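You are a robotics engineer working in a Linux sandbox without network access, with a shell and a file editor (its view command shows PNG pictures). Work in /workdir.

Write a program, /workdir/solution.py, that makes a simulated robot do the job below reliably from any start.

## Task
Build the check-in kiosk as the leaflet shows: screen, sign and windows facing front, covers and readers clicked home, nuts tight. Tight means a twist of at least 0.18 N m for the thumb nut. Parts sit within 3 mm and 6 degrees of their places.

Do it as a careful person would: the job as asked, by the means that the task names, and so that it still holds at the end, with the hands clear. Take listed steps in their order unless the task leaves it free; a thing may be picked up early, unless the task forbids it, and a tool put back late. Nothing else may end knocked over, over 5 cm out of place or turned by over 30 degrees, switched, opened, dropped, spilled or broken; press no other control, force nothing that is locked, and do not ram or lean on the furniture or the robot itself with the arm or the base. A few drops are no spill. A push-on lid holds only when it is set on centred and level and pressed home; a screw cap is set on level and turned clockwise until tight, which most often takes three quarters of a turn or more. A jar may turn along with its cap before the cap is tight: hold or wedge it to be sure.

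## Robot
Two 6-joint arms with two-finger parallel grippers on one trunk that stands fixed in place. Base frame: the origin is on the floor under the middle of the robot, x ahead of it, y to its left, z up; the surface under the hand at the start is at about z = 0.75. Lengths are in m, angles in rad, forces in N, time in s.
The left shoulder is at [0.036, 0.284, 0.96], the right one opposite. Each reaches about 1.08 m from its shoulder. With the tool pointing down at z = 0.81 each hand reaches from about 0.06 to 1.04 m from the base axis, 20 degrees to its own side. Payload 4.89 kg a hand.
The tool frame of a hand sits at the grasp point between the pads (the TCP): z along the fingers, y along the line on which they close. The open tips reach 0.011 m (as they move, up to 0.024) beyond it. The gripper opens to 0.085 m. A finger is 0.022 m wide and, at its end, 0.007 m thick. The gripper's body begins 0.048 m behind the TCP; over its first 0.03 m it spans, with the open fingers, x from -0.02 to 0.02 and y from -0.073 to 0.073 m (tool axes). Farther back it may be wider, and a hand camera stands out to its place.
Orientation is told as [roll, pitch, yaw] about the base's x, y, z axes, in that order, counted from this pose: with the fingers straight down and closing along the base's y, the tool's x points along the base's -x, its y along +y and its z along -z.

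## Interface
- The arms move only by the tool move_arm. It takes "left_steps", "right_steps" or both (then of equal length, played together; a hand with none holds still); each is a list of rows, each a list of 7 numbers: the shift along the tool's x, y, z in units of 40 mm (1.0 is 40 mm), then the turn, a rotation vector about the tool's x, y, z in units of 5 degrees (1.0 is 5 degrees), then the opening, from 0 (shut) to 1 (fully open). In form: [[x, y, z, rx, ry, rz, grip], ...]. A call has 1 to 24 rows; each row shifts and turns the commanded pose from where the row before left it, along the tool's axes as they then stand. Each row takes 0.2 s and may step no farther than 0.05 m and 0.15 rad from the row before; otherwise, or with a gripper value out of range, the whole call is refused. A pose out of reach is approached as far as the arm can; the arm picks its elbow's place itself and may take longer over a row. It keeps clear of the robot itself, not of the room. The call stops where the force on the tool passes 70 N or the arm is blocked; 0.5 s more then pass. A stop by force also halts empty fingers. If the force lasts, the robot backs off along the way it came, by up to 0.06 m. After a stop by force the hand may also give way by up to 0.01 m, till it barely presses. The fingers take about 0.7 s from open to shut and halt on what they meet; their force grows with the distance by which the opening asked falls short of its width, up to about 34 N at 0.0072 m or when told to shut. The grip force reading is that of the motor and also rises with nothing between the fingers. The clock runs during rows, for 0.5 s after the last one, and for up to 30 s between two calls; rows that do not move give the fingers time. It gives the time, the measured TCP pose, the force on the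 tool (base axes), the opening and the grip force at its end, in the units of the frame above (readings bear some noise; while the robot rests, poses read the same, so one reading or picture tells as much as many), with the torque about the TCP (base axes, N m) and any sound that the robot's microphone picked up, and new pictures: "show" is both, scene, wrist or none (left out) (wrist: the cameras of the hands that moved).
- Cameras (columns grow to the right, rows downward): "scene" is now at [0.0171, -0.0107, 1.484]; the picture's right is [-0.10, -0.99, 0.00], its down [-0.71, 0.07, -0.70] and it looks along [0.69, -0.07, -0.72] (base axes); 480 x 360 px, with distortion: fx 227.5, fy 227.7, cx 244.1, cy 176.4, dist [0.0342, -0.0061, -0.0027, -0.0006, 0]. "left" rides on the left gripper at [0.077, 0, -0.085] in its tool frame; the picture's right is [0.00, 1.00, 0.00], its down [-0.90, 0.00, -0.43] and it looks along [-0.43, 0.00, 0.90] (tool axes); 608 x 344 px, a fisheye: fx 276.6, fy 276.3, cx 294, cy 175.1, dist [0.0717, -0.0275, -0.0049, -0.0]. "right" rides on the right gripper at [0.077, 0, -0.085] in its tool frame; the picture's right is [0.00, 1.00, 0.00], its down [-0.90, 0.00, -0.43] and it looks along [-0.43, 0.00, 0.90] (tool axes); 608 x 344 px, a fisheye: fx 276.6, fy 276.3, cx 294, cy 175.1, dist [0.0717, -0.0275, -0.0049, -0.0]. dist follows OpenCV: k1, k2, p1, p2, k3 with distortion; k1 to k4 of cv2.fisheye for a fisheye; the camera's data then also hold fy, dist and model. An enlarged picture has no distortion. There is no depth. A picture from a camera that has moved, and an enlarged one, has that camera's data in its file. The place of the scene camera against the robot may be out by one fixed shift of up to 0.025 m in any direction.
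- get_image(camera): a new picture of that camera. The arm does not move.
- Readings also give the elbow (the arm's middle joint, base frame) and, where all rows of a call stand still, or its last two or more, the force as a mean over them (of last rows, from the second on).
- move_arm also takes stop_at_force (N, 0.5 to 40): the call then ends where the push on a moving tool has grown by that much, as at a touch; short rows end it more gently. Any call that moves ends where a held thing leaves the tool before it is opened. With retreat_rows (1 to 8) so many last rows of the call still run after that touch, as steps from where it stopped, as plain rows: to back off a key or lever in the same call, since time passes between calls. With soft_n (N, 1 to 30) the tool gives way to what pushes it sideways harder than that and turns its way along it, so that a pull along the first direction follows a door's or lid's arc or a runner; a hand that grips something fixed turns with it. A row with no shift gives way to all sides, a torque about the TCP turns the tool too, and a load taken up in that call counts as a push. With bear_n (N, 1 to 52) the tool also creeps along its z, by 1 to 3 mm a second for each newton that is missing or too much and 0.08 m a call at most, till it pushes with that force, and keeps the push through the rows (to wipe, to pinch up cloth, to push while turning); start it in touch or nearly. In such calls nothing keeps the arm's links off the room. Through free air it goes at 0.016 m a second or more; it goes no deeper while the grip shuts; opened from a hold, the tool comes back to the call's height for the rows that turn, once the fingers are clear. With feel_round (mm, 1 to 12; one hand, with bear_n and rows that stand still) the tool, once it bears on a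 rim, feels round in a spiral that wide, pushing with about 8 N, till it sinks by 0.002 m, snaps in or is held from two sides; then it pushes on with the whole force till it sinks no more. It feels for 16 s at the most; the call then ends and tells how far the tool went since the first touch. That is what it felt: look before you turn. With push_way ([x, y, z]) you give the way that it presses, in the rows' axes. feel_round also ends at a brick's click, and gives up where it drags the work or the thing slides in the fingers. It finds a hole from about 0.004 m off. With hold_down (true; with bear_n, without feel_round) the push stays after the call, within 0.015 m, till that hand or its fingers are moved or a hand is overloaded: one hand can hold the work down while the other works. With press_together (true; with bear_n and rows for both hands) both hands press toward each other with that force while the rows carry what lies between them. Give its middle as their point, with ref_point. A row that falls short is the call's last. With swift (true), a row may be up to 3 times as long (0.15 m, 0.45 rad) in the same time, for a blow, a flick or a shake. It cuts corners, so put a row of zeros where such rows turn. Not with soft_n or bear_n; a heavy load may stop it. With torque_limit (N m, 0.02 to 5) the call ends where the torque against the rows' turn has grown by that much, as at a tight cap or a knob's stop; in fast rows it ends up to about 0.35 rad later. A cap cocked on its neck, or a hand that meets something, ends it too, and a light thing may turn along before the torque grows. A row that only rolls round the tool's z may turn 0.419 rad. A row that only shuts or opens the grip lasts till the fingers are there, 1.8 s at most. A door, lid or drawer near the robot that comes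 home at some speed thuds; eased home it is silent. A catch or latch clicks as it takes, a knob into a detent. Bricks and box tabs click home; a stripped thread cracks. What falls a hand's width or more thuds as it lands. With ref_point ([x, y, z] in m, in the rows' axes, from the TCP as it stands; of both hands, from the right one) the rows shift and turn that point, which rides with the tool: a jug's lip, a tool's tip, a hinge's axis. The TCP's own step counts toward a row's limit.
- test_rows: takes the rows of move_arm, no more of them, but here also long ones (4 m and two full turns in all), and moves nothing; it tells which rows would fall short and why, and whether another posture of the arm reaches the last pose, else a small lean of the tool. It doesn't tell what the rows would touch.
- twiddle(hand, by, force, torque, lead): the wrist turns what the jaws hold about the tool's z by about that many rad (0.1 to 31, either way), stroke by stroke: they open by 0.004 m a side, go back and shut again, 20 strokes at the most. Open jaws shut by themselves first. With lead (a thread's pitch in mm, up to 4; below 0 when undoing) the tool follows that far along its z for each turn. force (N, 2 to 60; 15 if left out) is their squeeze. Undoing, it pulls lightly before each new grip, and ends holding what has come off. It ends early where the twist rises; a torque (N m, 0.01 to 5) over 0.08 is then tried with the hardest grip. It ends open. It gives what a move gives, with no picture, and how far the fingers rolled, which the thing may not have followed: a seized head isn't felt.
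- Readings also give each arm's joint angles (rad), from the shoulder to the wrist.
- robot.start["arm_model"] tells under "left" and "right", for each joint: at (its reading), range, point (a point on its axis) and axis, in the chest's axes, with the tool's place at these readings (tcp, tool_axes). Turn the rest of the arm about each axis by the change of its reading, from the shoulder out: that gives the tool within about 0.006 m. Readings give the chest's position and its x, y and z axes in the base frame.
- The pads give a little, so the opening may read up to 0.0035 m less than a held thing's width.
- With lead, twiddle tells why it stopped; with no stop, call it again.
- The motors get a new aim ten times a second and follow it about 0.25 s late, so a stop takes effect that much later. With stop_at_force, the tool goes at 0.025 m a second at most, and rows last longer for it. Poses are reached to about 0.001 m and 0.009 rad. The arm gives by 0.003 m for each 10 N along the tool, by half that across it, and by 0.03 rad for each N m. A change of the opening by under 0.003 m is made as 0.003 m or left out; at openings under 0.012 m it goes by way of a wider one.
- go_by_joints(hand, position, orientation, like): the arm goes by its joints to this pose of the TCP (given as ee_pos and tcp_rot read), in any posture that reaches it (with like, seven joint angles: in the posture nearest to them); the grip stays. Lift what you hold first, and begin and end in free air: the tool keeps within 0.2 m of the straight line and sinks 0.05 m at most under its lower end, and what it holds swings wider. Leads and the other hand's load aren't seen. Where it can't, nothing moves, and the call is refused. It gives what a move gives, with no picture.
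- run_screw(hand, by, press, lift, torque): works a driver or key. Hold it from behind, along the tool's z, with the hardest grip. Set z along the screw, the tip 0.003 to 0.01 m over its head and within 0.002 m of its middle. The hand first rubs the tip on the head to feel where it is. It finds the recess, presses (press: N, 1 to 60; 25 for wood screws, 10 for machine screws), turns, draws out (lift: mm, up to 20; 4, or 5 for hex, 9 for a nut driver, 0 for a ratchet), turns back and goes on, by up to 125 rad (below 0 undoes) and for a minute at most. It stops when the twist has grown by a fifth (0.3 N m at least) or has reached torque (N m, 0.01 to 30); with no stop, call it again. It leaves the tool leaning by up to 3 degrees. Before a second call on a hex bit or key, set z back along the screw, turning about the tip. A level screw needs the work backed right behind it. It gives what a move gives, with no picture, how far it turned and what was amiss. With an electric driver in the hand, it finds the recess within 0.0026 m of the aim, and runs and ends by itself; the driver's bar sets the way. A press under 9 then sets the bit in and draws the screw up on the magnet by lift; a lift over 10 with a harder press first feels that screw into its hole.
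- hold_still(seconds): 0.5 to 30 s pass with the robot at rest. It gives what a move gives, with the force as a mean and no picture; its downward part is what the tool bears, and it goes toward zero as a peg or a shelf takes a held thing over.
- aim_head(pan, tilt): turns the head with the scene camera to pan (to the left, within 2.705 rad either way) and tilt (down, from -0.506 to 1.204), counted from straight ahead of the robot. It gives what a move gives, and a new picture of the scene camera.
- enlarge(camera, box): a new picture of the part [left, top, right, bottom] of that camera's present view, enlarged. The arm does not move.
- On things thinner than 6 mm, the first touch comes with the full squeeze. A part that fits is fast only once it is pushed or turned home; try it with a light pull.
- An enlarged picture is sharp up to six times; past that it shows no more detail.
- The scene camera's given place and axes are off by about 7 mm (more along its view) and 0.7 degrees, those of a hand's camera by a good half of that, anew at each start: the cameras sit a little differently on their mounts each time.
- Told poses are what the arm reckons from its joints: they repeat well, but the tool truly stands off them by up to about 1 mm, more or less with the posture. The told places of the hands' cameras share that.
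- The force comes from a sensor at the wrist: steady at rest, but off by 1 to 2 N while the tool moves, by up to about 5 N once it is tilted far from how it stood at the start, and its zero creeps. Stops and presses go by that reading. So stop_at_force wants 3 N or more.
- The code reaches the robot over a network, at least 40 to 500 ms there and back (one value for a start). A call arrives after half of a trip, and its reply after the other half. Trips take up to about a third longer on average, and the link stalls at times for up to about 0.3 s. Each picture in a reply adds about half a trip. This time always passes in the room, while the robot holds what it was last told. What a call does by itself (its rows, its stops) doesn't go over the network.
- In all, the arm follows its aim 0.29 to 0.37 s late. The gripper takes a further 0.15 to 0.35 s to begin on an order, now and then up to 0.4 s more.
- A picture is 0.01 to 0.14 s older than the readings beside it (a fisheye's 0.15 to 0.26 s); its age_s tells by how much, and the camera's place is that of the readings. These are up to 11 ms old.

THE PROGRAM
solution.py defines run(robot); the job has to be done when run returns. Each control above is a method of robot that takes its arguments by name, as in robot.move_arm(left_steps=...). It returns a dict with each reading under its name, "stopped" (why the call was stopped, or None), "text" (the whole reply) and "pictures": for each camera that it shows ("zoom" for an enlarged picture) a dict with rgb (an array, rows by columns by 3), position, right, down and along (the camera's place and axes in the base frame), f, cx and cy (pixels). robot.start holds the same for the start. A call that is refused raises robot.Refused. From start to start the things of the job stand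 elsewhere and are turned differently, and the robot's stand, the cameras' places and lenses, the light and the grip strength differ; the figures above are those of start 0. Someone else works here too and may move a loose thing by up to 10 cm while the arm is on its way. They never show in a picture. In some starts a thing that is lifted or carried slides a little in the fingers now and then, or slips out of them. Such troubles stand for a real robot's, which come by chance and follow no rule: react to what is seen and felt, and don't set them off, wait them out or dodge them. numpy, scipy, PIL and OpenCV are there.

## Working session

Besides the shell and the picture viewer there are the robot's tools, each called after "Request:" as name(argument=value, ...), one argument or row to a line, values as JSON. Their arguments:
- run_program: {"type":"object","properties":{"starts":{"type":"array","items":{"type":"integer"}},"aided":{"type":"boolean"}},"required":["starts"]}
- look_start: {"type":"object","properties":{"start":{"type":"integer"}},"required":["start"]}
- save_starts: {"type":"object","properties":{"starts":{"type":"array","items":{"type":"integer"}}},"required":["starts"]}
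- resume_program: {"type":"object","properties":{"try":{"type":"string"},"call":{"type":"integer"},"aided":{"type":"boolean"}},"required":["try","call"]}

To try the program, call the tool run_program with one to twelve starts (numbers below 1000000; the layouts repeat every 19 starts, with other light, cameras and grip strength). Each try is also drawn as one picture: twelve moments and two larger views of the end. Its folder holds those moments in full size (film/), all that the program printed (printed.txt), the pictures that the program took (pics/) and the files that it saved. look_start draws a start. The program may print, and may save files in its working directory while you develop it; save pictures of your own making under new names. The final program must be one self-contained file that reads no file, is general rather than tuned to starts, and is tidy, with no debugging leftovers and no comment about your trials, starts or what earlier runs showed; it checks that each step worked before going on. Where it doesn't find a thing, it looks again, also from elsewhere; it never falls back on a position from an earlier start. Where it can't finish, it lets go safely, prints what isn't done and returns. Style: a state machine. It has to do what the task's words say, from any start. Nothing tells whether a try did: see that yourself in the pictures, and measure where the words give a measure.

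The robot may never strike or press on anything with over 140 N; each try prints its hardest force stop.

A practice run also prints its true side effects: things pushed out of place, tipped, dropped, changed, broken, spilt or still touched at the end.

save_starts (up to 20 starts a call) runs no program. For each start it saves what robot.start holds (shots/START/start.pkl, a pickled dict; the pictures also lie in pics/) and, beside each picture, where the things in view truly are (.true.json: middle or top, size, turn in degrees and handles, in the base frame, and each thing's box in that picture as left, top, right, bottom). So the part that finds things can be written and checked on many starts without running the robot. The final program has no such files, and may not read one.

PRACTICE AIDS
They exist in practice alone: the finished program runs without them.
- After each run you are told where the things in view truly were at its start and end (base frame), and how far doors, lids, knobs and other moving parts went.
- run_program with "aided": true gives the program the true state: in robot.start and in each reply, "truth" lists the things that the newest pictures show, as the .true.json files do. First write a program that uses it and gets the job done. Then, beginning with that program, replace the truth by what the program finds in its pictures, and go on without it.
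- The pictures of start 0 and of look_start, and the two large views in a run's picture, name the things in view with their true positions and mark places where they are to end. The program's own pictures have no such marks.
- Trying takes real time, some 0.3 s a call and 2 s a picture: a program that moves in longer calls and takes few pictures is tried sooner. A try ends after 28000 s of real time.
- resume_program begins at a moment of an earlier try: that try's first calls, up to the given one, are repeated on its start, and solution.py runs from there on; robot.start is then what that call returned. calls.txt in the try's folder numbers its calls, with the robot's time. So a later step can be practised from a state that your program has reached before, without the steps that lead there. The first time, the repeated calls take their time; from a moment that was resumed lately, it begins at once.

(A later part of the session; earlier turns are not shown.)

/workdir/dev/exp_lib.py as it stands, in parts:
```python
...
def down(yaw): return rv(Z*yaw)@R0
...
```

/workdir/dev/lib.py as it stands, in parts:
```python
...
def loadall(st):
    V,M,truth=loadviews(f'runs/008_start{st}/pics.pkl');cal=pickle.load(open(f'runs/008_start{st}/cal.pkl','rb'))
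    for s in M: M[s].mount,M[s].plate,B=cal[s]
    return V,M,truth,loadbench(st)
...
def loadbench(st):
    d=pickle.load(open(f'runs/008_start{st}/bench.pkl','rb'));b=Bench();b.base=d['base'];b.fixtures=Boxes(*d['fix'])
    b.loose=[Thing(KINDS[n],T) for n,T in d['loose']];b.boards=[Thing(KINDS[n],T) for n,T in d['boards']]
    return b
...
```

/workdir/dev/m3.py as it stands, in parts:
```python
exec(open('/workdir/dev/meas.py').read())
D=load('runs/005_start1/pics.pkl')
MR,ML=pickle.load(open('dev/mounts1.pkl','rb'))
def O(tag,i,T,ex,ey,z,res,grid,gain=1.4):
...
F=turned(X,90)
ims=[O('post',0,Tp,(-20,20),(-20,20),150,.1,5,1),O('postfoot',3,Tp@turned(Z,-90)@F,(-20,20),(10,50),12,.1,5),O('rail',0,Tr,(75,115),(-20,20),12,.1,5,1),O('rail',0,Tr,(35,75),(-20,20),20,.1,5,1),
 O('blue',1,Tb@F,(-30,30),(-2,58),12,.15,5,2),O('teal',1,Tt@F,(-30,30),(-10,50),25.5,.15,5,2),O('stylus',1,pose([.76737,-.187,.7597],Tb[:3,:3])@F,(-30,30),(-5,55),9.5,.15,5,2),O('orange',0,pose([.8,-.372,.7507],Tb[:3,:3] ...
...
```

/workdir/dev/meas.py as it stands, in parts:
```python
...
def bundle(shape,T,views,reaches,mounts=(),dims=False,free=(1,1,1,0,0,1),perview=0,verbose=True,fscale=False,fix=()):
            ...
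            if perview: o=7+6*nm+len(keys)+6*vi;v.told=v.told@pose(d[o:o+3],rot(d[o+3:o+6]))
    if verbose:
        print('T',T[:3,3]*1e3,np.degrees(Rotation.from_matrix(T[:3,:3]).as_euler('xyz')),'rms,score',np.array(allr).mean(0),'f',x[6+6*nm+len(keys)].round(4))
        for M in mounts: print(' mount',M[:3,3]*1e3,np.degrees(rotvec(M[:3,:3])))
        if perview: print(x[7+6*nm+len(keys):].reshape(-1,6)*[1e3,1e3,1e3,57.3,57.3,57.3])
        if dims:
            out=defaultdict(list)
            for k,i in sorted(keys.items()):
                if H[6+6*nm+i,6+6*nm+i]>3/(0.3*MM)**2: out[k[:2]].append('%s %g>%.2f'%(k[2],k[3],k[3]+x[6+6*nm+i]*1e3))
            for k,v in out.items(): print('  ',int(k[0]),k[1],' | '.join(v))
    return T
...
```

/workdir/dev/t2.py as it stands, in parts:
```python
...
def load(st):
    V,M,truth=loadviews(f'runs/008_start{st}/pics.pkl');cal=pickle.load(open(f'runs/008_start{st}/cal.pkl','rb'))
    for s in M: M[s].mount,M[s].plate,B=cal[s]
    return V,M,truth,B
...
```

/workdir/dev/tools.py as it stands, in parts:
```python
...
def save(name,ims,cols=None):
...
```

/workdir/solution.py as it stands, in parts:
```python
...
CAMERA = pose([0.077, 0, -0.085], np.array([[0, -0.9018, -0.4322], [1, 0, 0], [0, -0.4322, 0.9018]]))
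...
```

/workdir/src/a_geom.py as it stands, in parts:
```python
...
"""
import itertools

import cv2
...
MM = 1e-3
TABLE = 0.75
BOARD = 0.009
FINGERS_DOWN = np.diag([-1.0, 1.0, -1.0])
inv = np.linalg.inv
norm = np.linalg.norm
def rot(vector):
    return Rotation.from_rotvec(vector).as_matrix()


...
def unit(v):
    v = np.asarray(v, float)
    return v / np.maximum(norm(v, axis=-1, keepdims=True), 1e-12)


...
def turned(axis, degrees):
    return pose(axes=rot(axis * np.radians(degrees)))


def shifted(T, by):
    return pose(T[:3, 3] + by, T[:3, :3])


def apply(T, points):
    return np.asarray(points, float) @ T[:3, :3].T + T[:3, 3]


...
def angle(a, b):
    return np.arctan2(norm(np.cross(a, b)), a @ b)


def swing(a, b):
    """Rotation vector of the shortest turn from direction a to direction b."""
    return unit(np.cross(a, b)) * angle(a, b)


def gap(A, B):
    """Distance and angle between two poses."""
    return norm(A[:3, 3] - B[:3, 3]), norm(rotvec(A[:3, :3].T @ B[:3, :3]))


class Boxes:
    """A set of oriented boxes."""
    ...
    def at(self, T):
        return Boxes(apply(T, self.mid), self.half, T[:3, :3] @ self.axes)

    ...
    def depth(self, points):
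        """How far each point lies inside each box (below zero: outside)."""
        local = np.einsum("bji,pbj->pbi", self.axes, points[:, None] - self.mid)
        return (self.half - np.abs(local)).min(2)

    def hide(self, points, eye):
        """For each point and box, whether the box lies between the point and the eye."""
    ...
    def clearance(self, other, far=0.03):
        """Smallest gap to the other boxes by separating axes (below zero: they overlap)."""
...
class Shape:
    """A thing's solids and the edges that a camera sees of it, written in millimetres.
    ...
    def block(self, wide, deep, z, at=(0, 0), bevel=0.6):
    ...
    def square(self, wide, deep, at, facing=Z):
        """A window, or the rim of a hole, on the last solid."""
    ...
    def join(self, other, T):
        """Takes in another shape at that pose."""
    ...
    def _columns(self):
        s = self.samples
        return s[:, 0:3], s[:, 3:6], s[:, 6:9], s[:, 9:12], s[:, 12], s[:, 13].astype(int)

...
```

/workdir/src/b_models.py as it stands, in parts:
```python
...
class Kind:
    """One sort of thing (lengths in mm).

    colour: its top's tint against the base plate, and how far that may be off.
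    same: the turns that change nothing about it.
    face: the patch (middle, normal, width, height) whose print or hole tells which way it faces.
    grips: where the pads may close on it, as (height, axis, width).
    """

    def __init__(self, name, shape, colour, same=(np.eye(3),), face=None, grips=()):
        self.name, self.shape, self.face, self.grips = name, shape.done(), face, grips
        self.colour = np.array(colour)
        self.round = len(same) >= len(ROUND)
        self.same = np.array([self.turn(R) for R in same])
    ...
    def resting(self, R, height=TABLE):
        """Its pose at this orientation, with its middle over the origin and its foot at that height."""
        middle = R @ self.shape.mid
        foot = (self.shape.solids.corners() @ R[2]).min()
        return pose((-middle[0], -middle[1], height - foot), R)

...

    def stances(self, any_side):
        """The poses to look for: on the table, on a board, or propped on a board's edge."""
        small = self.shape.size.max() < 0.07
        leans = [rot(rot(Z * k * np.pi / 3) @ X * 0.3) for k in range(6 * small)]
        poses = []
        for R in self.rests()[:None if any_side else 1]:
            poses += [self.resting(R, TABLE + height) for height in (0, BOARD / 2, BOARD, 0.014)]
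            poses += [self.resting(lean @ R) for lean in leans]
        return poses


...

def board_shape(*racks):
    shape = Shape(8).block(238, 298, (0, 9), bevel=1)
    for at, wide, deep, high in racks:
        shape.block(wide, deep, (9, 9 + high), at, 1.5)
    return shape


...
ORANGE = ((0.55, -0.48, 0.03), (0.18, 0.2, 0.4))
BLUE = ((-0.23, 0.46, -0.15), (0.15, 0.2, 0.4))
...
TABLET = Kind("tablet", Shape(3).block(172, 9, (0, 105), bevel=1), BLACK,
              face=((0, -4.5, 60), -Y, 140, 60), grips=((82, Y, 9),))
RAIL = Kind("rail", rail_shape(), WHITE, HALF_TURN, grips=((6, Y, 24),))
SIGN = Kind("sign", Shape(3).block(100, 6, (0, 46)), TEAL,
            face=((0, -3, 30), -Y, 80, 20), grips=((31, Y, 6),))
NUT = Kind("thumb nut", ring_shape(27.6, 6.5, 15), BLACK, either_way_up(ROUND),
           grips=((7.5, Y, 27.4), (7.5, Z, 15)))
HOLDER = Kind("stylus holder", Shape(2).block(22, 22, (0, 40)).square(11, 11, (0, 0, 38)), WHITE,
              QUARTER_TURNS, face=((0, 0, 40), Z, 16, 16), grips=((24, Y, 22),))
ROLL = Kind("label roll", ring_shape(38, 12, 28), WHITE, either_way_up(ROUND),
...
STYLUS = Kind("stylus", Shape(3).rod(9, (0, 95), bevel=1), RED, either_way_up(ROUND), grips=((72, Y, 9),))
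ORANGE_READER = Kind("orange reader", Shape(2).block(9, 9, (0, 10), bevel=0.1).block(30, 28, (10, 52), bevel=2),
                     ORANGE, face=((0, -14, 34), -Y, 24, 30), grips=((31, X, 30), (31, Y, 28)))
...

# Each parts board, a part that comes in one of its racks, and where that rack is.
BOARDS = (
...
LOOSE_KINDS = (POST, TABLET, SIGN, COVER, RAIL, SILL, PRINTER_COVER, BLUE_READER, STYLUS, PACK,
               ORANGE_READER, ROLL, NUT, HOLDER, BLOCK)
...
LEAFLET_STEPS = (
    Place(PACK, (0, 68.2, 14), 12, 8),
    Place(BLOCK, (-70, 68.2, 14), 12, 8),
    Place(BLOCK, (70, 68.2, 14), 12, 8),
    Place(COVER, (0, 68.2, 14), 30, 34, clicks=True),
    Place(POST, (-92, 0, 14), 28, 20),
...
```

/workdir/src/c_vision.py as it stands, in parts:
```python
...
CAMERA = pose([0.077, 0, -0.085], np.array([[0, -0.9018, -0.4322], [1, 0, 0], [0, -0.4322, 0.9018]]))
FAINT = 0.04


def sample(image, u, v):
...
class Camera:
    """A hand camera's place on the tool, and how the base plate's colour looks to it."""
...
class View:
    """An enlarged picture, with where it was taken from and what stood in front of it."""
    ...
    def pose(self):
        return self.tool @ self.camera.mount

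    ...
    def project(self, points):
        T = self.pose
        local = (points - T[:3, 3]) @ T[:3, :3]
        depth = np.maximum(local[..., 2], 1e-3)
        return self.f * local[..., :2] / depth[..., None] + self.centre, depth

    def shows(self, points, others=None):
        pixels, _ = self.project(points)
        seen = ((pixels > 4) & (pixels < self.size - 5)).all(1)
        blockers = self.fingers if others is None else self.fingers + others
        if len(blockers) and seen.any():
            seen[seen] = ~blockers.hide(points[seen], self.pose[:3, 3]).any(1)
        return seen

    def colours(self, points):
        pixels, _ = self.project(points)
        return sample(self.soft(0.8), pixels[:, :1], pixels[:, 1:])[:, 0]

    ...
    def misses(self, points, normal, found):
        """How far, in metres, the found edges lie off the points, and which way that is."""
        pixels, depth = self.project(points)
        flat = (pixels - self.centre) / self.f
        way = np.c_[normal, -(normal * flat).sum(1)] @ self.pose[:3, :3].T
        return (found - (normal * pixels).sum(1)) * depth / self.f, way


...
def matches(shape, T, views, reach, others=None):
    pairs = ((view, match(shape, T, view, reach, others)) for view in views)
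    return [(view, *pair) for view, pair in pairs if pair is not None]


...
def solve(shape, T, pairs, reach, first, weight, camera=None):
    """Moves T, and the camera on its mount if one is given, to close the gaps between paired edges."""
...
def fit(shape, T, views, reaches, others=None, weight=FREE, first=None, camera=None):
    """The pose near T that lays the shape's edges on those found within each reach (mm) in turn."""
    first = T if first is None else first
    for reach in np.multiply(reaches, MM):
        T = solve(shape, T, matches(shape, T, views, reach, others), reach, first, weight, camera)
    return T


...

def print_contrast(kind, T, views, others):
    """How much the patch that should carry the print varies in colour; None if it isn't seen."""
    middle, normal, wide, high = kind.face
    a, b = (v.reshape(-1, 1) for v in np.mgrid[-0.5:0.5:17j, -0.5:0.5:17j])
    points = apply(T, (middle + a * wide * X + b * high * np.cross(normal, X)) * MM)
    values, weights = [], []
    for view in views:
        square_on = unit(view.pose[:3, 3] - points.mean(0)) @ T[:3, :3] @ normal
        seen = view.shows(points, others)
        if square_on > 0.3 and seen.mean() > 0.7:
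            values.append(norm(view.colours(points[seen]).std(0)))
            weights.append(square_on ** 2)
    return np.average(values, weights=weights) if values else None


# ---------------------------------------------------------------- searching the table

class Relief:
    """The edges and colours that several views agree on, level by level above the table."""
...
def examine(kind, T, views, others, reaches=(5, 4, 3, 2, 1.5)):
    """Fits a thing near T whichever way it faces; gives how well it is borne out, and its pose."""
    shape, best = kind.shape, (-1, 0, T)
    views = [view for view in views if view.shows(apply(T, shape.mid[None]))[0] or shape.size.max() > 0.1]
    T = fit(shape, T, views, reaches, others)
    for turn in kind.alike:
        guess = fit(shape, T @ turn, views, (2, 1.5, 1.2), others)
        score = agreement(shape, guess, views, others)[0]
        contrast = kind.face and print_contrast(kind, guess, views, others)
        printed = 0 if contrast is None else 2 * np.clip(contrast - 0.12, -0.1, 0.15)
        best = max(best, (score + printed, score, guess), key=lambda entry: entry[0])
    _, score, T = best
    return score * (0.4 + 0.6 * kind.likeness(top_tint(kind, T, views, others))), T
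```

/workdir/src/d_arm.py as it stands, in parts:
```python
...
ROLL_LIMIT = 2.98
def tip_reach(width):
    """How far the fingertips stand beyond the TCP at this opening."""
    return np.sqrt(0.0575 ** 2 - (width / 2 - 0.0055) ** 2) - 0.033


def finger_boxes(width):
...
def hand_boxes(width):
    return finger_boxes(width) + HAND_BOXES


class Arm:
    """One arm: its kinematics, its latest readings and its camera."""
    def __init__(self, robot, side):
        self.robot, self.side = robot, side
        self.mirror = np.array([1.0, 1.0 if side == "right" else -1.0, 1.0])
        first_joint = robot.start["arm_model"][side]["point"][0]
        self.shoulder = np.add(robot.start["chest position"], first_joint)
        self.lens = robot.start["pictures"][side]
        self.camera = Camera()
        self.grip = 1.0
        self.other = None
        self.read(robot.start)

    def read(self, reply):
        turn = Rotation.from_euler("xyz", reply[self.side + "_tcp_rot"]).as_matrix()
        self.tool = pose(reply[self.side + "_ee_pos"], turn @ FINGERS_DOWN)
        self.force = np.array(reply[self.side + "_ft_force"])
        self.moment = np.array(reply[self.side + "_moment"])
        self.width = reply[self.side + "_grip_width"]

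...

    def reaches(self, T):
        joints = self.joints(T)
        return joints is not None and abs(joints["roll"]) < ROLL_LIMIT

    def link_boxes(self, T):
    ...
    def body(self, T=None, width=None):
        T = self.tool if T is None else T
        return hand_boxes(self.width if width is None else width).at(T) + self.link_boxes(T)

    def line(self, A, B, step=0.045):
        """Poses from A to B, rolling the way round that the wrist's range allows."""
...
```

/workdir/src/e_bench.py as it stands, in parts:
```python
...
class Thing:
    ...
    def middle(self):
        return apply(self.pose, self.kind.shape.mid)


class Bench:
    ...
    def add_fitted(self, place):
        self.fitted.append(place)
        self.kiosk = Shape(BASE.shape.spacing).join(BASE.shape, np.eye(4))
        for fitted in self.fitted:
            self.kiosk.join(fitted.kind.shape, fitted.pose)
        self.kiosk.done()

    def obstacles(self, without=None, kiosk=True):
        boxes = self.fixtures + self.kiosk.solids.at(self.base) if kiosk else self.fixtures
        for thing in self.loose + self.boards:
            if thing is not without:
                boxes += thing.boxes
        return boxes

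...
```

View /workdir/v/a.png

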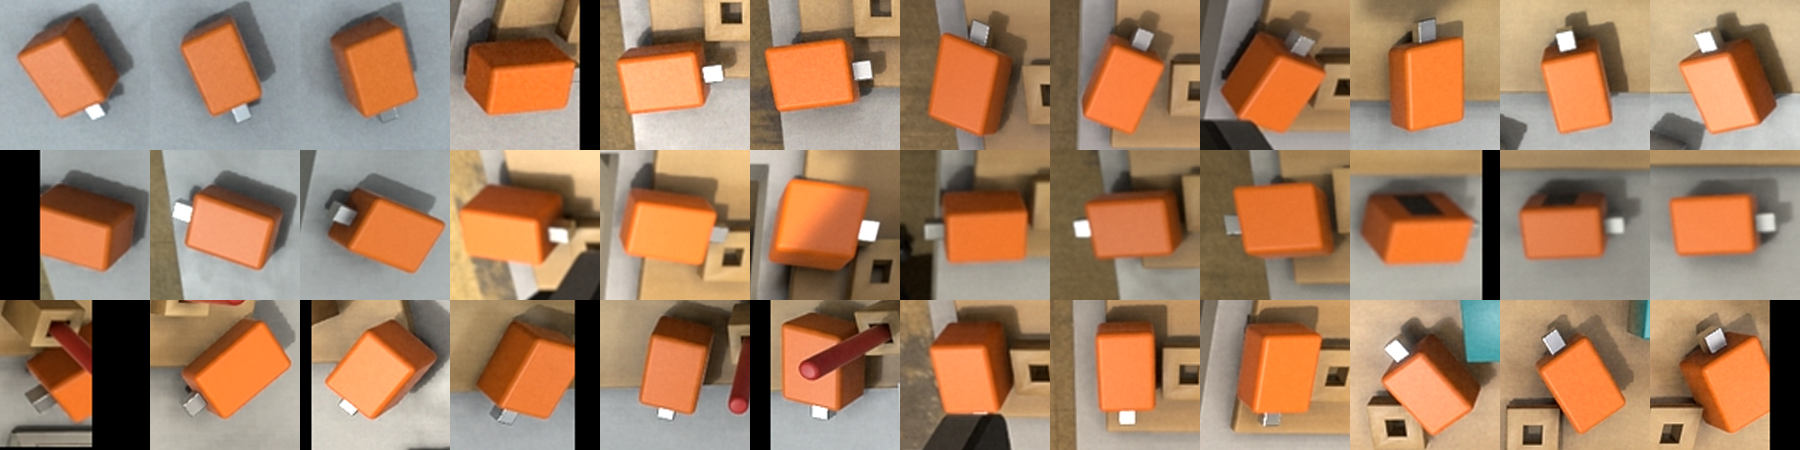

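```bash
cd /workdir && export OMP_NUM_THREADS=1; cat >> dev/lib.py <<'E'
def face(v,T,y,ex,ez,res=.25,grid=10):
    gx,gz=np.meshgrid(np.arange(ex[0],ex[1],res),np.arange(ez[1],ez[0],-res));P=apply(T,np.stack([gx,0*gx+y,gz],-1)*MM);u,_=v.project(P)
    im=cv2.remap(np.clip(v.rgb*1.6,0,255).astype('u1'),u[...,0].astype('f4'),u[...,1].astype('f4'),cv2.INTER_CUBIC)
    for x in range(-200,200,grid):
        k=int((x-ex[0])/res)
        if 0<=k<im.shape[1]: im[::4,k]=(255,255,0)
        k=int((ez[1]-x)/res)
        if 0<=k<im.shape[0]: im[k,::4]=(255,255,0);cv2.putText(im,str(x),(0,k),0,.35,(255,255,0))
    return im
def dims(shape,items,reaches=(2,1.5,1.5,1,1),fix=(),weight=None):
    """items: [(T, views, others)] ; fits each pose and the shared face places"""
    import copy;shape=copy.deepcopy(shape)
    c,al,n1,n2,r,ow=shape._columns();corner=c+(n1+n2)*r[:,None];keys={};cols=np.full((len(c),3),-1);dirs=np.tile(np.eye(3),(len(c),1,1))
    for i in range(len(c)):
        mark=(n1[i]==n2[i]).all() and n1[i].any()
        rod=not n1[i].any() or np.abs(al[i]).max()<0.9999 or (np.abs(n2[i]).max()<0.9999)
        if rod: continue
        for k in range(3):
            if abs(al[i,k])<0.01: cols[i,k]=keys.setdefault((int(ow[i]),'m' if mark else 'b','xyz'[k],round(corner[i,k]*1e3,2)),len(keys))
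    Ts=[T for T,_,_ in items];m=6*len(Ts);n=m+len(keys);x=np.zeros(n)
    for reach in reaches:
        H=np.zeros((n,n));g=np.zeros(n)
        for j,(_,views,others) in enumerate(items):
            T=Ts[j]
            for v,pts,nrm,found,st,idx in matches(shape,T,views,reach*MM,others):
                P=apply(T,pts);e,way=v.misses(P,nrm,found);J=np.zeros((len(e),n));J[:,6*j:6*j+3]=way;J[:,6*j+3:6*j+6]=np.cross(P-T[:3,3],way);wl=way@T[:3,:3]
                for k in range(3):
                    ok=cols[idx,k]>=0;J[np.flatnonzero(ok),m+cols[idx,k][ok]]=wl[ok,k]
                w=st/(1+(e/(0.3*reach*MM))**2)**2/(0.1*MM+.3*v.project(P)[1]/v.f)**2;H+=J.T@(J*w[:,None]);g+=J.T@(w*e)
        pr=np.r_[np.ones(m),np.full(len(keys),1/(1*MM)**2)]
        for k,i in keys.items():
            if k in fix: pr[m+i]=1e14
        g[m:]-=pr[m:]*x[m:];d=np.linalg.solve(H+np.diag(pr),g);x+=d
        Ts=[pose(T[:3,3]+d[6*j:6*j+3],rot(d[6*j+3:6*j+6])@T[:3,:3]) for j,T in enumerate(Ts)]
        for k in range(3):
            ok=cols[:,k]>=0;shape.samples[ok,k]+=d[m+cols[ok,k]]
    out=defaultdict(list)
    for k,i in sorted(keys.items()):
        if H[m+i,m+i]>3/(0.3*MM)**2: out[k[:2]].append('%s %g>%.2f'%(k[2],k[3],k[3]+x[m+i]*1e3))
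    for k,v in out.items(): print('  ',k[0],k[1],' | '.join(v))
    return Ts
def closeups():
    V=defaultdict(list);MR,ML=pickle.load(open('dev/mounts1.pkl','rb'));NOM=pose([0.077,0,-0.0837],CAMERA[:3,:3]);c=Camera();c.mount=NOM@MR;l=Camera();l.mount=NOM@ML
    for p in pickle.load(open('runs/005_start1/pics.pkl','rb')):
        V[p['tag']].append(View(p,p['tool'],l if p['tag'] in('lboard','post','postfoot','sill','rail','sign','lbase') else c,finger_boxes(p['w']).at(p['tool'])))
    return V
E
cat > /tmp/t.py <<'E'
exec(open('/workdir/dev/lib.py').read())
C=closeups();V,M,truth,b=loadall(1);get=lambda b,k:[x for x in b.loose if x.kind is k][0]
T=fit(ORANGE_READER.shape,get(b,ORANGE_READER).pose,C['orange'],(3,2,2,1.5));T=dims(ORANGE_READER.shape,[(T,C['orange'],None)])[0];print(T)
ims=[]
def best(vs,x): return max([v for v in vs if v.shows(x.middle[None])[0]],key=lambda v:-unit(v.pose[:3,3]-x.middle)@x.pose[:3,1])
x=get(b,TABLET);x.pose=fit(TABLET.shape,x.pose,C['lboard'],(4,3,2),b.obstacles(x));print(x.middle,np.degrees(angle(x.pose[:3,2],Z)));ims.append(face(best(C['lboard'],x),x.pose,-4.5,(-95,95),(-5,110),.35))
dims(TABLET.shape,[(x.pose,C['lboard'],b.obstacles(x))])
x=get(b,SIGN);x.pose=fit(SIGN.shape,x.pose,C['sign'],(4,3,2),b.obstacles(x));ims.append(face(best(C['sign'],x),x.pose,-3,(-55,55),(-5,50)))
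V,M,truth,b=loadall(11);x=get(b,ORANGE_READER);vs=[v for v in V['survey']+V['calib'] if v.shows(x.middle[None])[0]]
dims(ORANGE_READER.shape,[(x.pose,vs,None)])
ims.append(face(best(vs,x),x.pose,-14,(-20,20),(-2,56),.18))
save('a',ims)
E
python /tmp/t.py
```

```text
   0 b x -4.5>-4.36 | x 4.5>4.02 | y -4.5>-4.41 | y 4.5>4.16 | z -0>-0.11 | z 10>10.16
   1 b x -15>-13.98 | x 15>14.32 | y -14>-14.10 | y 14>14.34 | z 10>10.03 | z 52>51.91
[[-0.061  0.993  0.098  0.797]
 [-0.022  0.097 -0.995 -0.342]
 [-0.998 -0.063  0.016  0.773]
 [ 0.     0.     0.     1.   ]]
[0.781 0.36  0.812] 0.6932053678605092
   0 b x -86>-86.22 | x 86>86.22 | y -4.5>-4.31 | y 4.5>4.31 | z 105>105.00
   0 b x -4.5>-3.96 | y -4.5>-4.25 | y 4.5>4.37 | z -0>-0.09 | z 10>10.26
   1 b x -15>-15.03 | x 15>14.39 | y -14>-14.01 | y 14>13.89 | z 10>9.77 | z 52>52.05
```

View /workdir/v/a.png

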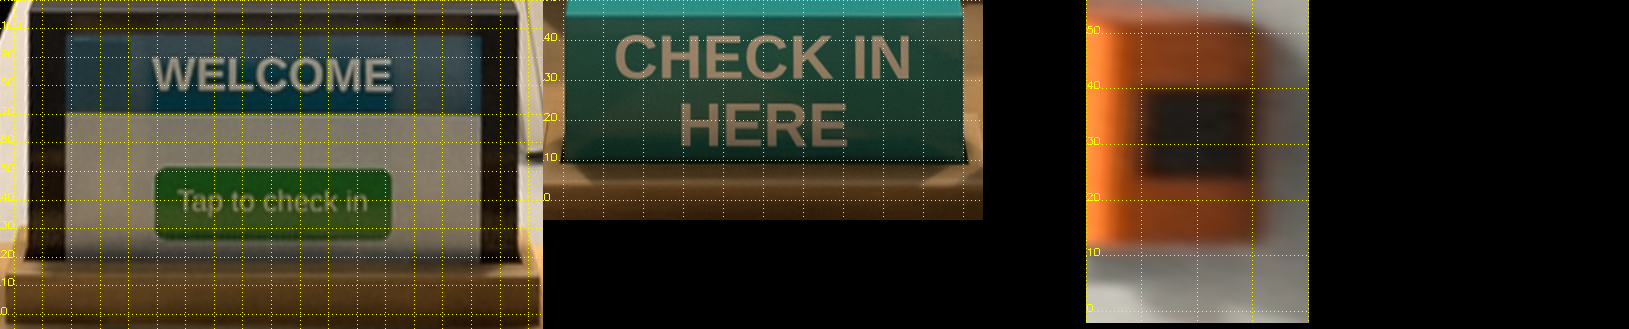

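```bash
cd /workdir && export OMP_NUM_THREADS=1; python - <<'E'
s=open('/workdir/src/b_models.py').read()
s=s.replace("face=((0, -4.5, 60), -Y, 140, 60)","face=((0, -4.5, 38.5), -Y, 82, 25)").replace("face=((0, -3, 30), -Y, 80, 20)","face=((0, -3, 35.5), -Y, 74, 11)")
s=s.replace("face=((0, 0, 40), Z, 16, 16)","face=((0, 0, 38.5), Z, 11, 11)")
a=s.index("ORANGE_READER = ");b=s.index("# Each parts board")
s=s[:a]+'''ORANGE_READER = Kind("orange reader", reader_shape((8.6, 8.6), (28.3, 28.3, 42), (20, 15, 32)), ORANGE,
                     face=((0, -14, 32), -Y, 20, 15), grips=((31, X, 28), (31, Y, 28)))
BLUE_READER = Kind("blue reader", reader_shape((12, 5), (44, 24, 36), (34, 17, 30.3)), BLUE,
                   face=((0, -12, 30.3), -Y, 34, 17), grips=((28, X, 44), (28, Y, 24)))
PRINTER_COVER = Kind("printer cover", Shape(2).block(51, 51, (0, 40)).square(34, 5.3, (0, -25.5, 18.3), -Y),
                     TEAL, face=((0, -25.5, 18.3), -Y, 34, 5.3), grips=((22, X, 51), (22, Y, 51)))

'''+s[b:]
s=s.replace('''def board_shape''','''def reader_shape(peg, body, window):
    shape = Shape(2).block(*peg, (0, 10), bevel=0.1).block(*body[:2], (10, 10 + body[2]), bevel=2)
    return shape.square(*window[:2], (0, -body[1] / 2, window[2]), -Y)


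def board_shape''')
s=s.replace("    face: the patch (middle, normal, width, height) whose print or hole tells which way it faces.","    face: the print, window or hole (middle, normal, width, height) that tells which way it faces.")
s=s.replace('''    def stances(self''','''    def steady(self, R):
        """Whether it stays put when it is set down this way."""
        corners = apply(self.resting(R, 0), self.shape.solids.corners())
        foot = corners[corners[:, 2] < 0.5 * MM]
        rolls = self.round and abs(R[2, 2]) < 0.5
        return not rolls and np.ptp(foot[:, :2], axis=0).min() > 0.15 * corners[:, 2].max()

    def stances(self''')
open('/workdir/src/b_models.py','w').write(s)
s=open('/workdir/src/c_vision.py').read()
a=s.index("def print_contrast");b=s.index("# ---------------------------------------------------------------- searching")
s=s[:a]+'''def print_contrast(kind, T, views, others):
    """How much the place where the print should be stands out from its surround; None if unseen."""
    middle, normal, wide, high = kind.face
    grid = np.mgrid[-0.5:0.5:11j, -0.5:0.5:11j].reshape(2, -1).T
    rim = grid[np.abs(grid).max(1) == 0.5]
    flat = np.r_[grid * (wide - 2, high - 2), rim * (wide + 4, high + 4)]
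    points = apply(T, (middle + flat @ [X, np.cross(normal, X)]) * MM)
    values, weights = [], []
    for view in views:
        square_on = unit(view.pose[:3, 3] - points.mean(0)) @ T[:3, :3] @ normal
        if square_on > 0.3 and view.shows(points, others).mean() > 0.9:
            inside, outside = np.split(view.colours(points), [len(grid)])
            values.append(norm(inside.mean(0) - np.median(outside, 0)))
            weights.append(square_on ** 2)
    return np.average(values, weights=weights) if values else None


'''+s[b:]
s=s.replace("np.clip(contrast - 0.12, -0.1, 0.15)","np.clip(contrast - PRINTED, -0.1, 0.15)").replace("FAINT = 0.04\n","FAINT = 0.04\nPRINTED = 0.17\n",1)
open('/workdir/src/c_vision.py','w').write(s)
E
cat > /tmp/t.py <<'E'
exec(open('/workdir/dev/lib.py').read())
for st in (0,1,2,3,4,7,9,11,12,15,16,18):
    V,M,truth,b=loadall(st);out=''
    for o in b.loose:
        if not o.kind.face: continue
        vs=V['survey'];ob=b.obstacles(o)
        out+=' '+o.kind.name[:3]+str([None if c is None else round(float(c),2) for t in o.kind.alike for g in [fit(o.kind.shape,o.pose@t,vs,(2,1.5),ob)] for c in [print_contrast(o.kind,g,vs,ob)]]).replace('None','-')
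    print(st,out)
E
python /tmp/t.py
cat > src/f_plan.py <<'E'


# ---------------------------------------------------------------- planning grasps and moves

STEEPEST = np.radians(62)
RISE = 0.045


def way_up(tool):
    """The direction nearest to straight up in which a thing slides out from between the pads."""
    return unit(Z - tool[2, 1] * tool[:3, 1])


@functools.cache
def grasps(kind):
    """Tool poses in the part's own frame, with the width between the pads and how poor the hold is."""
    pad = np.mgrid[-10:11:2, 0:1, -36:0:2].reshape(3, -1).T * MM
    solids, seen, found = kind.shape.solids, set(), []
    for (height, axis, width), sign in itertools.product(kind.grips, (1, -1)):
        y, width = sign * axis, width * MM
        palm = hand_boxes(width + 6 * MM)
        for degrees in np.arange(0, 360, 7.5):
            z = rot(y * np.radians(degrees)) @ (Y if axis[2] else -Z)
            axes = np.c_[np.cross(y, z), y, z]
            twins = {tuple(np.round(S[:3, :3] @ axes, 2).ravel() + 0) + (height,) for S in kind.same}
            if twins & seen:
                continue
            seen |= twins
            for aside, bite in itertools.product((0, -5, 5, -10, 10, -16, 16), (13, 9, 5, 2, -1, -4)):
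                tips = pose(height * MM * Z + axes @ (aside * MM, 0, bite * MM), axes)
                touching = solids.depth(apply(tips, pad + (width / 2 - 1.5 * MM) * Y)).max(1) > 0
                tool = tips @ pose(-tip_reach(width) * Z)
                if touching.sum() >= 28 and palm.at(tool).clearance(solids, 0.01) > 2 * MM:
                    found.append((tool, width, 25 / touching.sum() + 0.03 * abs(aside)))
    return tuple(np.array(column) for column in zip(*found))


class Stop:
    """One end of a move: a pose of the part, and what it costs each hand to hold it there.

    The hand comes and goes along the way up; it needs that much rise, and opens by that much.
    """

    def __init__(self, kind, T, obstacles, rise=RISE, opening=0.012, steepest=STEEPEST):
        self.kind, self.pose, self.rise, self.opening = kind, T, rise, opening
        self.obstacles = obstacles
        tools, self.widths, _ = grasps(kind)
        self.tools = T @ kind.same[:, None] @ tools
        tilt = np.arccos(np.clip(-self.tools[..., 2, 2], -1, 1))
        level = np.abs(self.tools[..., 2, 1]) < 0.5
        self.tilt_cost = np.where((tilt <= steepest) & level, 0.8 * tilt + tilt ** 2, np.inf)
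        self.least = self.tilt_cost.min(0)
        self.known = {}

    def hold(self, arm, n):
        """The cost of holding the part here with grasp n, and the tool's pose for it."""
        if (arm, n) not in self.known:
            options = []
            for s in np.flatnonzero(np.isfinite(self.tilt_cost[:, n])):
                tool = self.tools[s, n]
                ends = [arm.joints(T) for T in (tool, shifted(tool, way_up(tool) * self.rise))]
                if all(joints and abs(joints["roll"]) < ROLL_LIMIT for joints in ends):
                    strain = 8 * max(max(joints["stretch"] for joints in ends) - 0.77, 0)
                    options.append((self.tilt_cost[s, n] + strain + 0.02 * ends[0]["roll"] ** 2, s))
            best = (np.inf, None)
            for cost, s in sorted(options):
                if cost < best[0]:
                    cost += self._crowding(arm, self.tools[s, n], self.widths[n])
                    best = min(best, (cost, self.tools[s, n]), key=lambda entry: entry[0])
            self.known[arm, n] = best
        return self.known[arm, n]

    def _crowding(self, arm, tool, width):
        hand = hand_boxes(width + self.opening)
        tips = np.arange(len(hand)) < 8
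        room = 0.01
        for height in np.arange(0, self.rise, 0.012):
            boxes = hand.at(shifted(tool, way_up(tool) * height))
            room = min(room, boxes[~tips].clearance(self.obstacles, 0.01),
                       boxes[tips].clearance(self.obstacles, 0.01) + 3 * MM)
            if room < 4 * MM:
                return np.inf
        if arm.link_boxes(tool).clearance(self.obstacles + arm.other.body(arm.other.parked)) < 0.01:
            return np.inf
        return 0.8 * (1 - room / 0.01) ** 2 / 0.36


class Move:
    """One hand's carrying of a part from one stop to another."""

    def __init__(self, cost, arm, n, start, end):
        self.cost, self.arm, self.start, self.end = cost, arm, start, end
        self.width = start.widths[n]
        self.pick, self.put = start.hold(arm, n)[1], end.hold(arm, n)[1]


def best_move(start, end, arms, patience=1500):
    poorness = grasps(start.kind)[2]
    bounds = poorness + start.least + end.least
    best = None
    for n in np.argsort(bounds)[:patience]:
        for arm in arms:
            limit = best.cost - 0.02 if best else np.inf
            if bounds[n] >= limit:
                return best
            cost = poorness[n] + end.hold(arm, n)[0]
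            if cost + start.least[n] < limit and cost + start.hold(arm, n)[0] < limit:
                best = Move(cost + start.hold(arm, n)[0], arm, n, start, end)
    return best


def free_spots(bench, thing):
    """Places on the boards with room round them, the roomiest and nearest first."""
    others = bench.obstacles(thing)
    standing = others[others.corners()[:, 2].reshape(-1, 8).max(1) > TABLE + BOARD + 4 * MM]
    grid = np.mgrid[-75:76:15, -105:106:15, 20:21].reshape(3, -1).T * MM
    spots = []
    for board in bench.boards:
        points = apply(board.pose, grid)
        room = np.minimum(-standing.depth(points).max(1), 0.11)
        merit = room - 0.05 * norm(points - thing.middle, axis=1)
        for _ in range(2):
            k = merit.argmax()
            spots.append((merit[k], (*points[k, :2], 0)))
            merit[norm(points - points[k], axis=1) < 0.06] = -1
    return [spot for _, spot in sorted(spots, reverse=True)]


def plan_move(bench, thing, place, arms):
    """The next move toward its place: straight there, or to where it can be gripped anew."""
    kind, others = thing.kind, bench.obstacles(thing)
    start = Stop(kind, thing.pose, others)
    goal = Stop(kind, bench.base @ place.pose, others, place.depth + 0.025, 0.007,
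                0.02 if kind is NUT else STEEPEST)
    direct = best_move(start, goal, arms)
    if direct:
        return direct, True
    rests = [R for R in kind.rests() if kind.steady(R)]
    for spot in free_spots(bench, thing):
        poses = [shifted(turned(Z, yaw) @ kind.resting(R, TABLE + BOARD), spot)
                 for R in rests for yaw in range(0, 360, 45)]
        stops = [Stop(kind, T, others) for T in poses if kind.shape.solids.at(shifted(T, 0.01 * Z)).clearance(others) > 0.008]
        firsts = [move for stop in stops if (move := best_move(start, stop, arms, 150))]
        lasts = {stop: move for stop in stops if (move := best_move(stop, goal, arms, 150))}
        routes = [(move.cost + lasts[move.end].cost, move) for move in firsts if move.end in lasts]
        if not routes:
            routes = [(move.cost + between.cost + last.cost, move) for move in firsts for last in lasts.values()
                      if (between := best_move(move.end, last.start, arms, 30))]
        if routes:
            return min(routes, key=lambda route: route[0])[1], False
    return None, False


def plan_path(arm, goal, obstacles, load=Boxes(), width=None):
    """Corners of a free way from where the hand is to the goal: straight, or up, across and down."""
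    start = arm.tool
    hand = hand_boxes(arm.width if width is None else width) + load
    obstacles += arm.other.body()

    def room(T):
        if not arm.reaches(T, 0.05):
            return -1
        return (hand.at(T) + arm.link_boxes(T)).clearance(obstacles)

    def raised(T, height, inward):
        T = shifted(T, Z * (height - T[2, 3]))
        toward = unit((arm.shoulder - T[:3, 3]) * (1, 1, 0))
        for pull in np.arange(inward, 0.25, 0.01):
            if arm.reaches(shifted(T, toward * pull)):
                break
        return shifted(T, toward * pull)

    def free(corners, margin):
        legs = [arm.line(A, B, 0.015) for A, B in zip([start] + corners, corners)]
        for T in itertools.chain(*legs):
            near = min(ease + 0.25 * gap(T, end)[0] for end, ease in ends)
            if room(T) < min(margin, near):
                return False
        return True

    ends = [(T, min(room(T), 0.02) - 2 * MM) for T in (start, goal)]
    low = max(start[2, 3], goal[2, 3])
    for margin in (0.025, 0.008):
        if free([goal], margin):
            return [goal]
        for inward, height in itertools.product((0, 0.06, 0.14), np.arange(low, 1.24, 0.025)):
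            corners = [raised(start, height, inward), raised(goal, height, inward), goal]
            if inward:
                corners = [raised(start, height, 0), *corners[:2], raised(goal, height, 0), goal]
            if free(corners, margin):
                return corners
    return None


def viewpoints(arm, target, side, obstacles):
    """Free tool poses whose camera sees the target from that side, or as nearly as may be."""
    hand, now = hand_boxes(arm.width), arm.joints(arm.tool)
    ray = CAMERA[:3, :3] @ (0, -np.sin(0.2), np.cos(0.2))
    easier = unit(unit((arm.shoulder - target) * (1, 1, 0)) * 0.4 + Z)
    obstacles += arm.other.body()
    for blend, distance in itertools.product((0, 0.25, 0.5, 0.75, 1), (0.23, 0.3, 0.37)):
        back = unit(unit(side) * (1 - blend) + easier * blend)
        eye, options = target + back * distance, []
        if obstacles.hide((target + back * 0.02)[None], eye).any() and blend < 1:
            continue
        for yaw in np.radians(np.arange(0, 360, 30)):
            axes = rot(Z * yaw) @ FINGERS_DOWN
            axes = rot(swing(axes @ ray, -back)) @ axes
            T = pose(eye - axes @ CAMERA[:3, 3], axes)
            if arm.reaches(T, -0.1):
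                roll = arm.joints(T)["roll"] - (now["roll"] if now else 0)
                options.append((angle(axes[:, 2], -Z) + 0.15 * abs(roll), T))
        for cost, T in sorted(options, key=lambda option: option[0]):
            if cost < 1.3 and (hand.at(T) + arm.link_boxes(T)).clearance(obstacles) > 0.025:
                yield T
                break
E
python - <<'E'
s=open('/workdir/src/a_geom.py').read()
s=s.replace("import itertools\n","import functools\nimport itertools\n");open('/workdir/src/a_geom.py','w').write(s)
s=open('/workdir/src/d_arm.py').read()
s=s.replace('''    def reaches(self, T):
        joints = self.joints(T)
        return joints is not None and abs(joints["roll"]) < ROLL_LIMIT''','''    def reaches(self, T, slack=0.0):
        joints = self.joints(T)
        return joints is not None and abs(joints["roll"]) < ROLL_LIMIT + slack''')
s=s.replace("        self.grip = 1.0\n","        self.parked = pose(np.array([0.36, -0.56, 1.12]) * self.mirror, FINGERS_DOWN)\n        self.grip = 1.0\n")
open('/workdir/src/d_arm.py','w').write(s)
E
cat >> dev/lib.py <<'E'
class Mock:
    def __init__(s,st): s.start=pickle.load(open(f'shots/{int(st)%19}/start.pkl','rb'))
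def mockarms(st):
    r=Mock(st);R=Arm(r,'right');L=Arm(r,'left');R.other=L;L.other=R;R.tool=R.parked;L.tool=L.parked;return [R,L]
E
cat > dev/t4.py <<'E'
exec(open('/workdir/dev/lib.py').read())
t0=time.time();print({k.name:len(grasps(k)[0]) for k in LOOSE_KINDS},round(time.time()-t0))
tilt=lambda T:round(np.degrees(angle(T[:3,2],-Z)))
for st in sys.argv[1:]:
    b=loadbench(st);arms=mockarms(st);out=[]
    for x in b.loose:
        if x.kind is ORANGE_READER: x.pose=[x.pose@t for t in x.kind.alike if (x.pose@t)[2,1]>.9][0]
    for place in LEAFLET_STEPS:
        x=[x for x in b.loose if x.kind is place.kind][0];txt=place.kind.name.split()[0][:3]+place.kind.name.split()[-1][:2]
        for k in range(4):
            t0=time.time();m,final=plan_move(b,x,place,arms)
            if m is None: txt+=' NONE';break
            a=m.arm;a.width=m.width;a.tool=shifted(m.pick,way_up(m.pick)*RISE)
            p=plan_path(a,shifted(m.put,Z*m.end.rise),b.obstacles(x),x.boxes.at(inv(m.pick)));a.tool=a.parked
            txt+=' %s%.1f(%d,%d)%s%s'%(a.side[0],m.cost,tilt(m.pick),tilt(m.put),'' if p else 'NOPATH','[%ds]'%(time.time()-t0) if time.time()-t0>4 else '')
            x.pose=m.end.pose
            if final: break
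        b.loose.remove(x);b.add_fitted(place);out.append(txt)
    print(st,'; '.join(out),flush=True)
E
timeout 550 python dev/t4.py 1 0
```

```text
0  tab[0.89, -] sig[0.41, -] pri[0.42, 0.02, 0.02, -] blu[0.71, -, 0.19, 0.18, -, -] ora[0.1, -, 0.03, -] sty[0.04, -]
1  tab[0.8, -] sig[0.35, -] pri[0.38, 0.02, 0.01, -] blu[0.6, -, 0.31, 0.2, -, -] ora[0.08, -, 0.04, -] sty[1.52, -]
2  tab[0.82, -] sig[0.38, -] pri[0.36, 0.02, 0.03, -] blu[0.53, -, 0.26, 0.19, -, -] ora[0.01, 0.04, -, 0.02] sty[1.42, -]
3  tab[0.79, -] sig[0.42, -] pri[0.41, 0.04, 0.04, -] blu[0.71, -, 0.29, 0.24, -, -] ora[0.09, -, 0.04, 0.05] sty[1.57, -]
4  tab[0.72, -] sig[0.31, -] pri[0.26, 0.03, 0.03, -] blu[0.59, -, -, 0.17, -, -] ora[0.02, 0.05, -, -] sty[1.49, -]
7  tab[0.8, -] sig[0.41, 0.01] pri[0.31, 0.02, 0.02, 0.03] blu[0.55, -, 0.15, 0.2, -, -] ora[0.02, -, 0.05, -] sty[1.42, -]
9  tab[0.58, -] sig[0.37, -] pri[0.27, 0.02, 0.04, -] blu[0.56, 0.04, 0.17, 0.22, -, -] ora[0.05, 0.03, -, -] sty[1.43, -]
11  tab[0.65, -] sig[0.4, -] pri[0.28, 0.02, 0.01, -] blu[0.67, 0.02, 0.13, 0.32, 0.16, 0.16] ora[0.52, -, 0.08, -] sty[0.0, -]
12  tab[0.8, -] sig[0.37, -] pri[0.42, 0.02, -, -] blu[0.73, -, -, 0.2, -, -] ora[0.17, 0.03, -, -] sty[1.62, -]
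15  tab[0.8, -] sig[0.43, -] pri[0.34, 0.01, 0.02, -] blu[0.65, -, 0.21, 0.18, -, -] ora[0.05, 0.02, -, -] sty[1.52, -]
16  tab[0.84, -] sig[0.41, -] pri[0.42, 0.03, 0.03, -] blu[0.71, -, 0.26, 0.23, -, -] ora[0.03, -, 0.02, 0.02] sty[1.41, -]
18  tab[0.76, -] sig[0.33, -] pri[-, 0.0, 0.02, -] blu[0.57, -, 0.22, 0.18, -, -] ora[0.13, 0.03, -, -] sty[1.51, -]
{'post': 3848, 'tablet': 1148, 'sign': 3760, 'ballast cover': 2290, 'rail': 947, 'sill': 1146, 'printer cover': 8064, 'blue reader': 7754, 'stylus': 557, 'power pack': 2910, 'orange reader': 7840, 'label roll': 1146, 'thumb nut': 759, 'stylus holder': 1784, 'ballast block': 2910} 9
1 powpa r0.4(2,0); balbl l0.5(1,0); balbl r0.9(21,0); balco l0.3(1,0); pospo l0.2(0,0); pospo l0.2(0,0); silsi l1.5(8,8); tabta l0.2(0,0); raira l0.9(1,0); thunu l0.7(5,0); thunu r0.6(2,0); sigsi l0.3(2,0); styho l0.4(1,7); labro r0.5(8,7); orare r2.9(46,45) r0.4(8,7); blure r0.5(7,7); prico r0.5(7,7); styst r0.7(7,7)
0 powpa r0.8(16,0); balbl r0.5(2,0); balbl r0.5(3,0); balco r0.2(0,0); pospo r0.5(0,0); pospo l0.2(0,0); silsi l1.5(8,8); tabta l0.5(2,0); raira l1.1(0,0); thunu r0.6(1,0); thunu r0.6(0,0); sigsi l0.4(1,0); styho r0.5(0,0)[13s] r3.0(37,53); labro r0.6(8,7); orare r2.8(39,53)[4s] r0.5(8,7); blure r0.5(9,7); prico r0.5(8,7); styst r0.6(8,7)
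```

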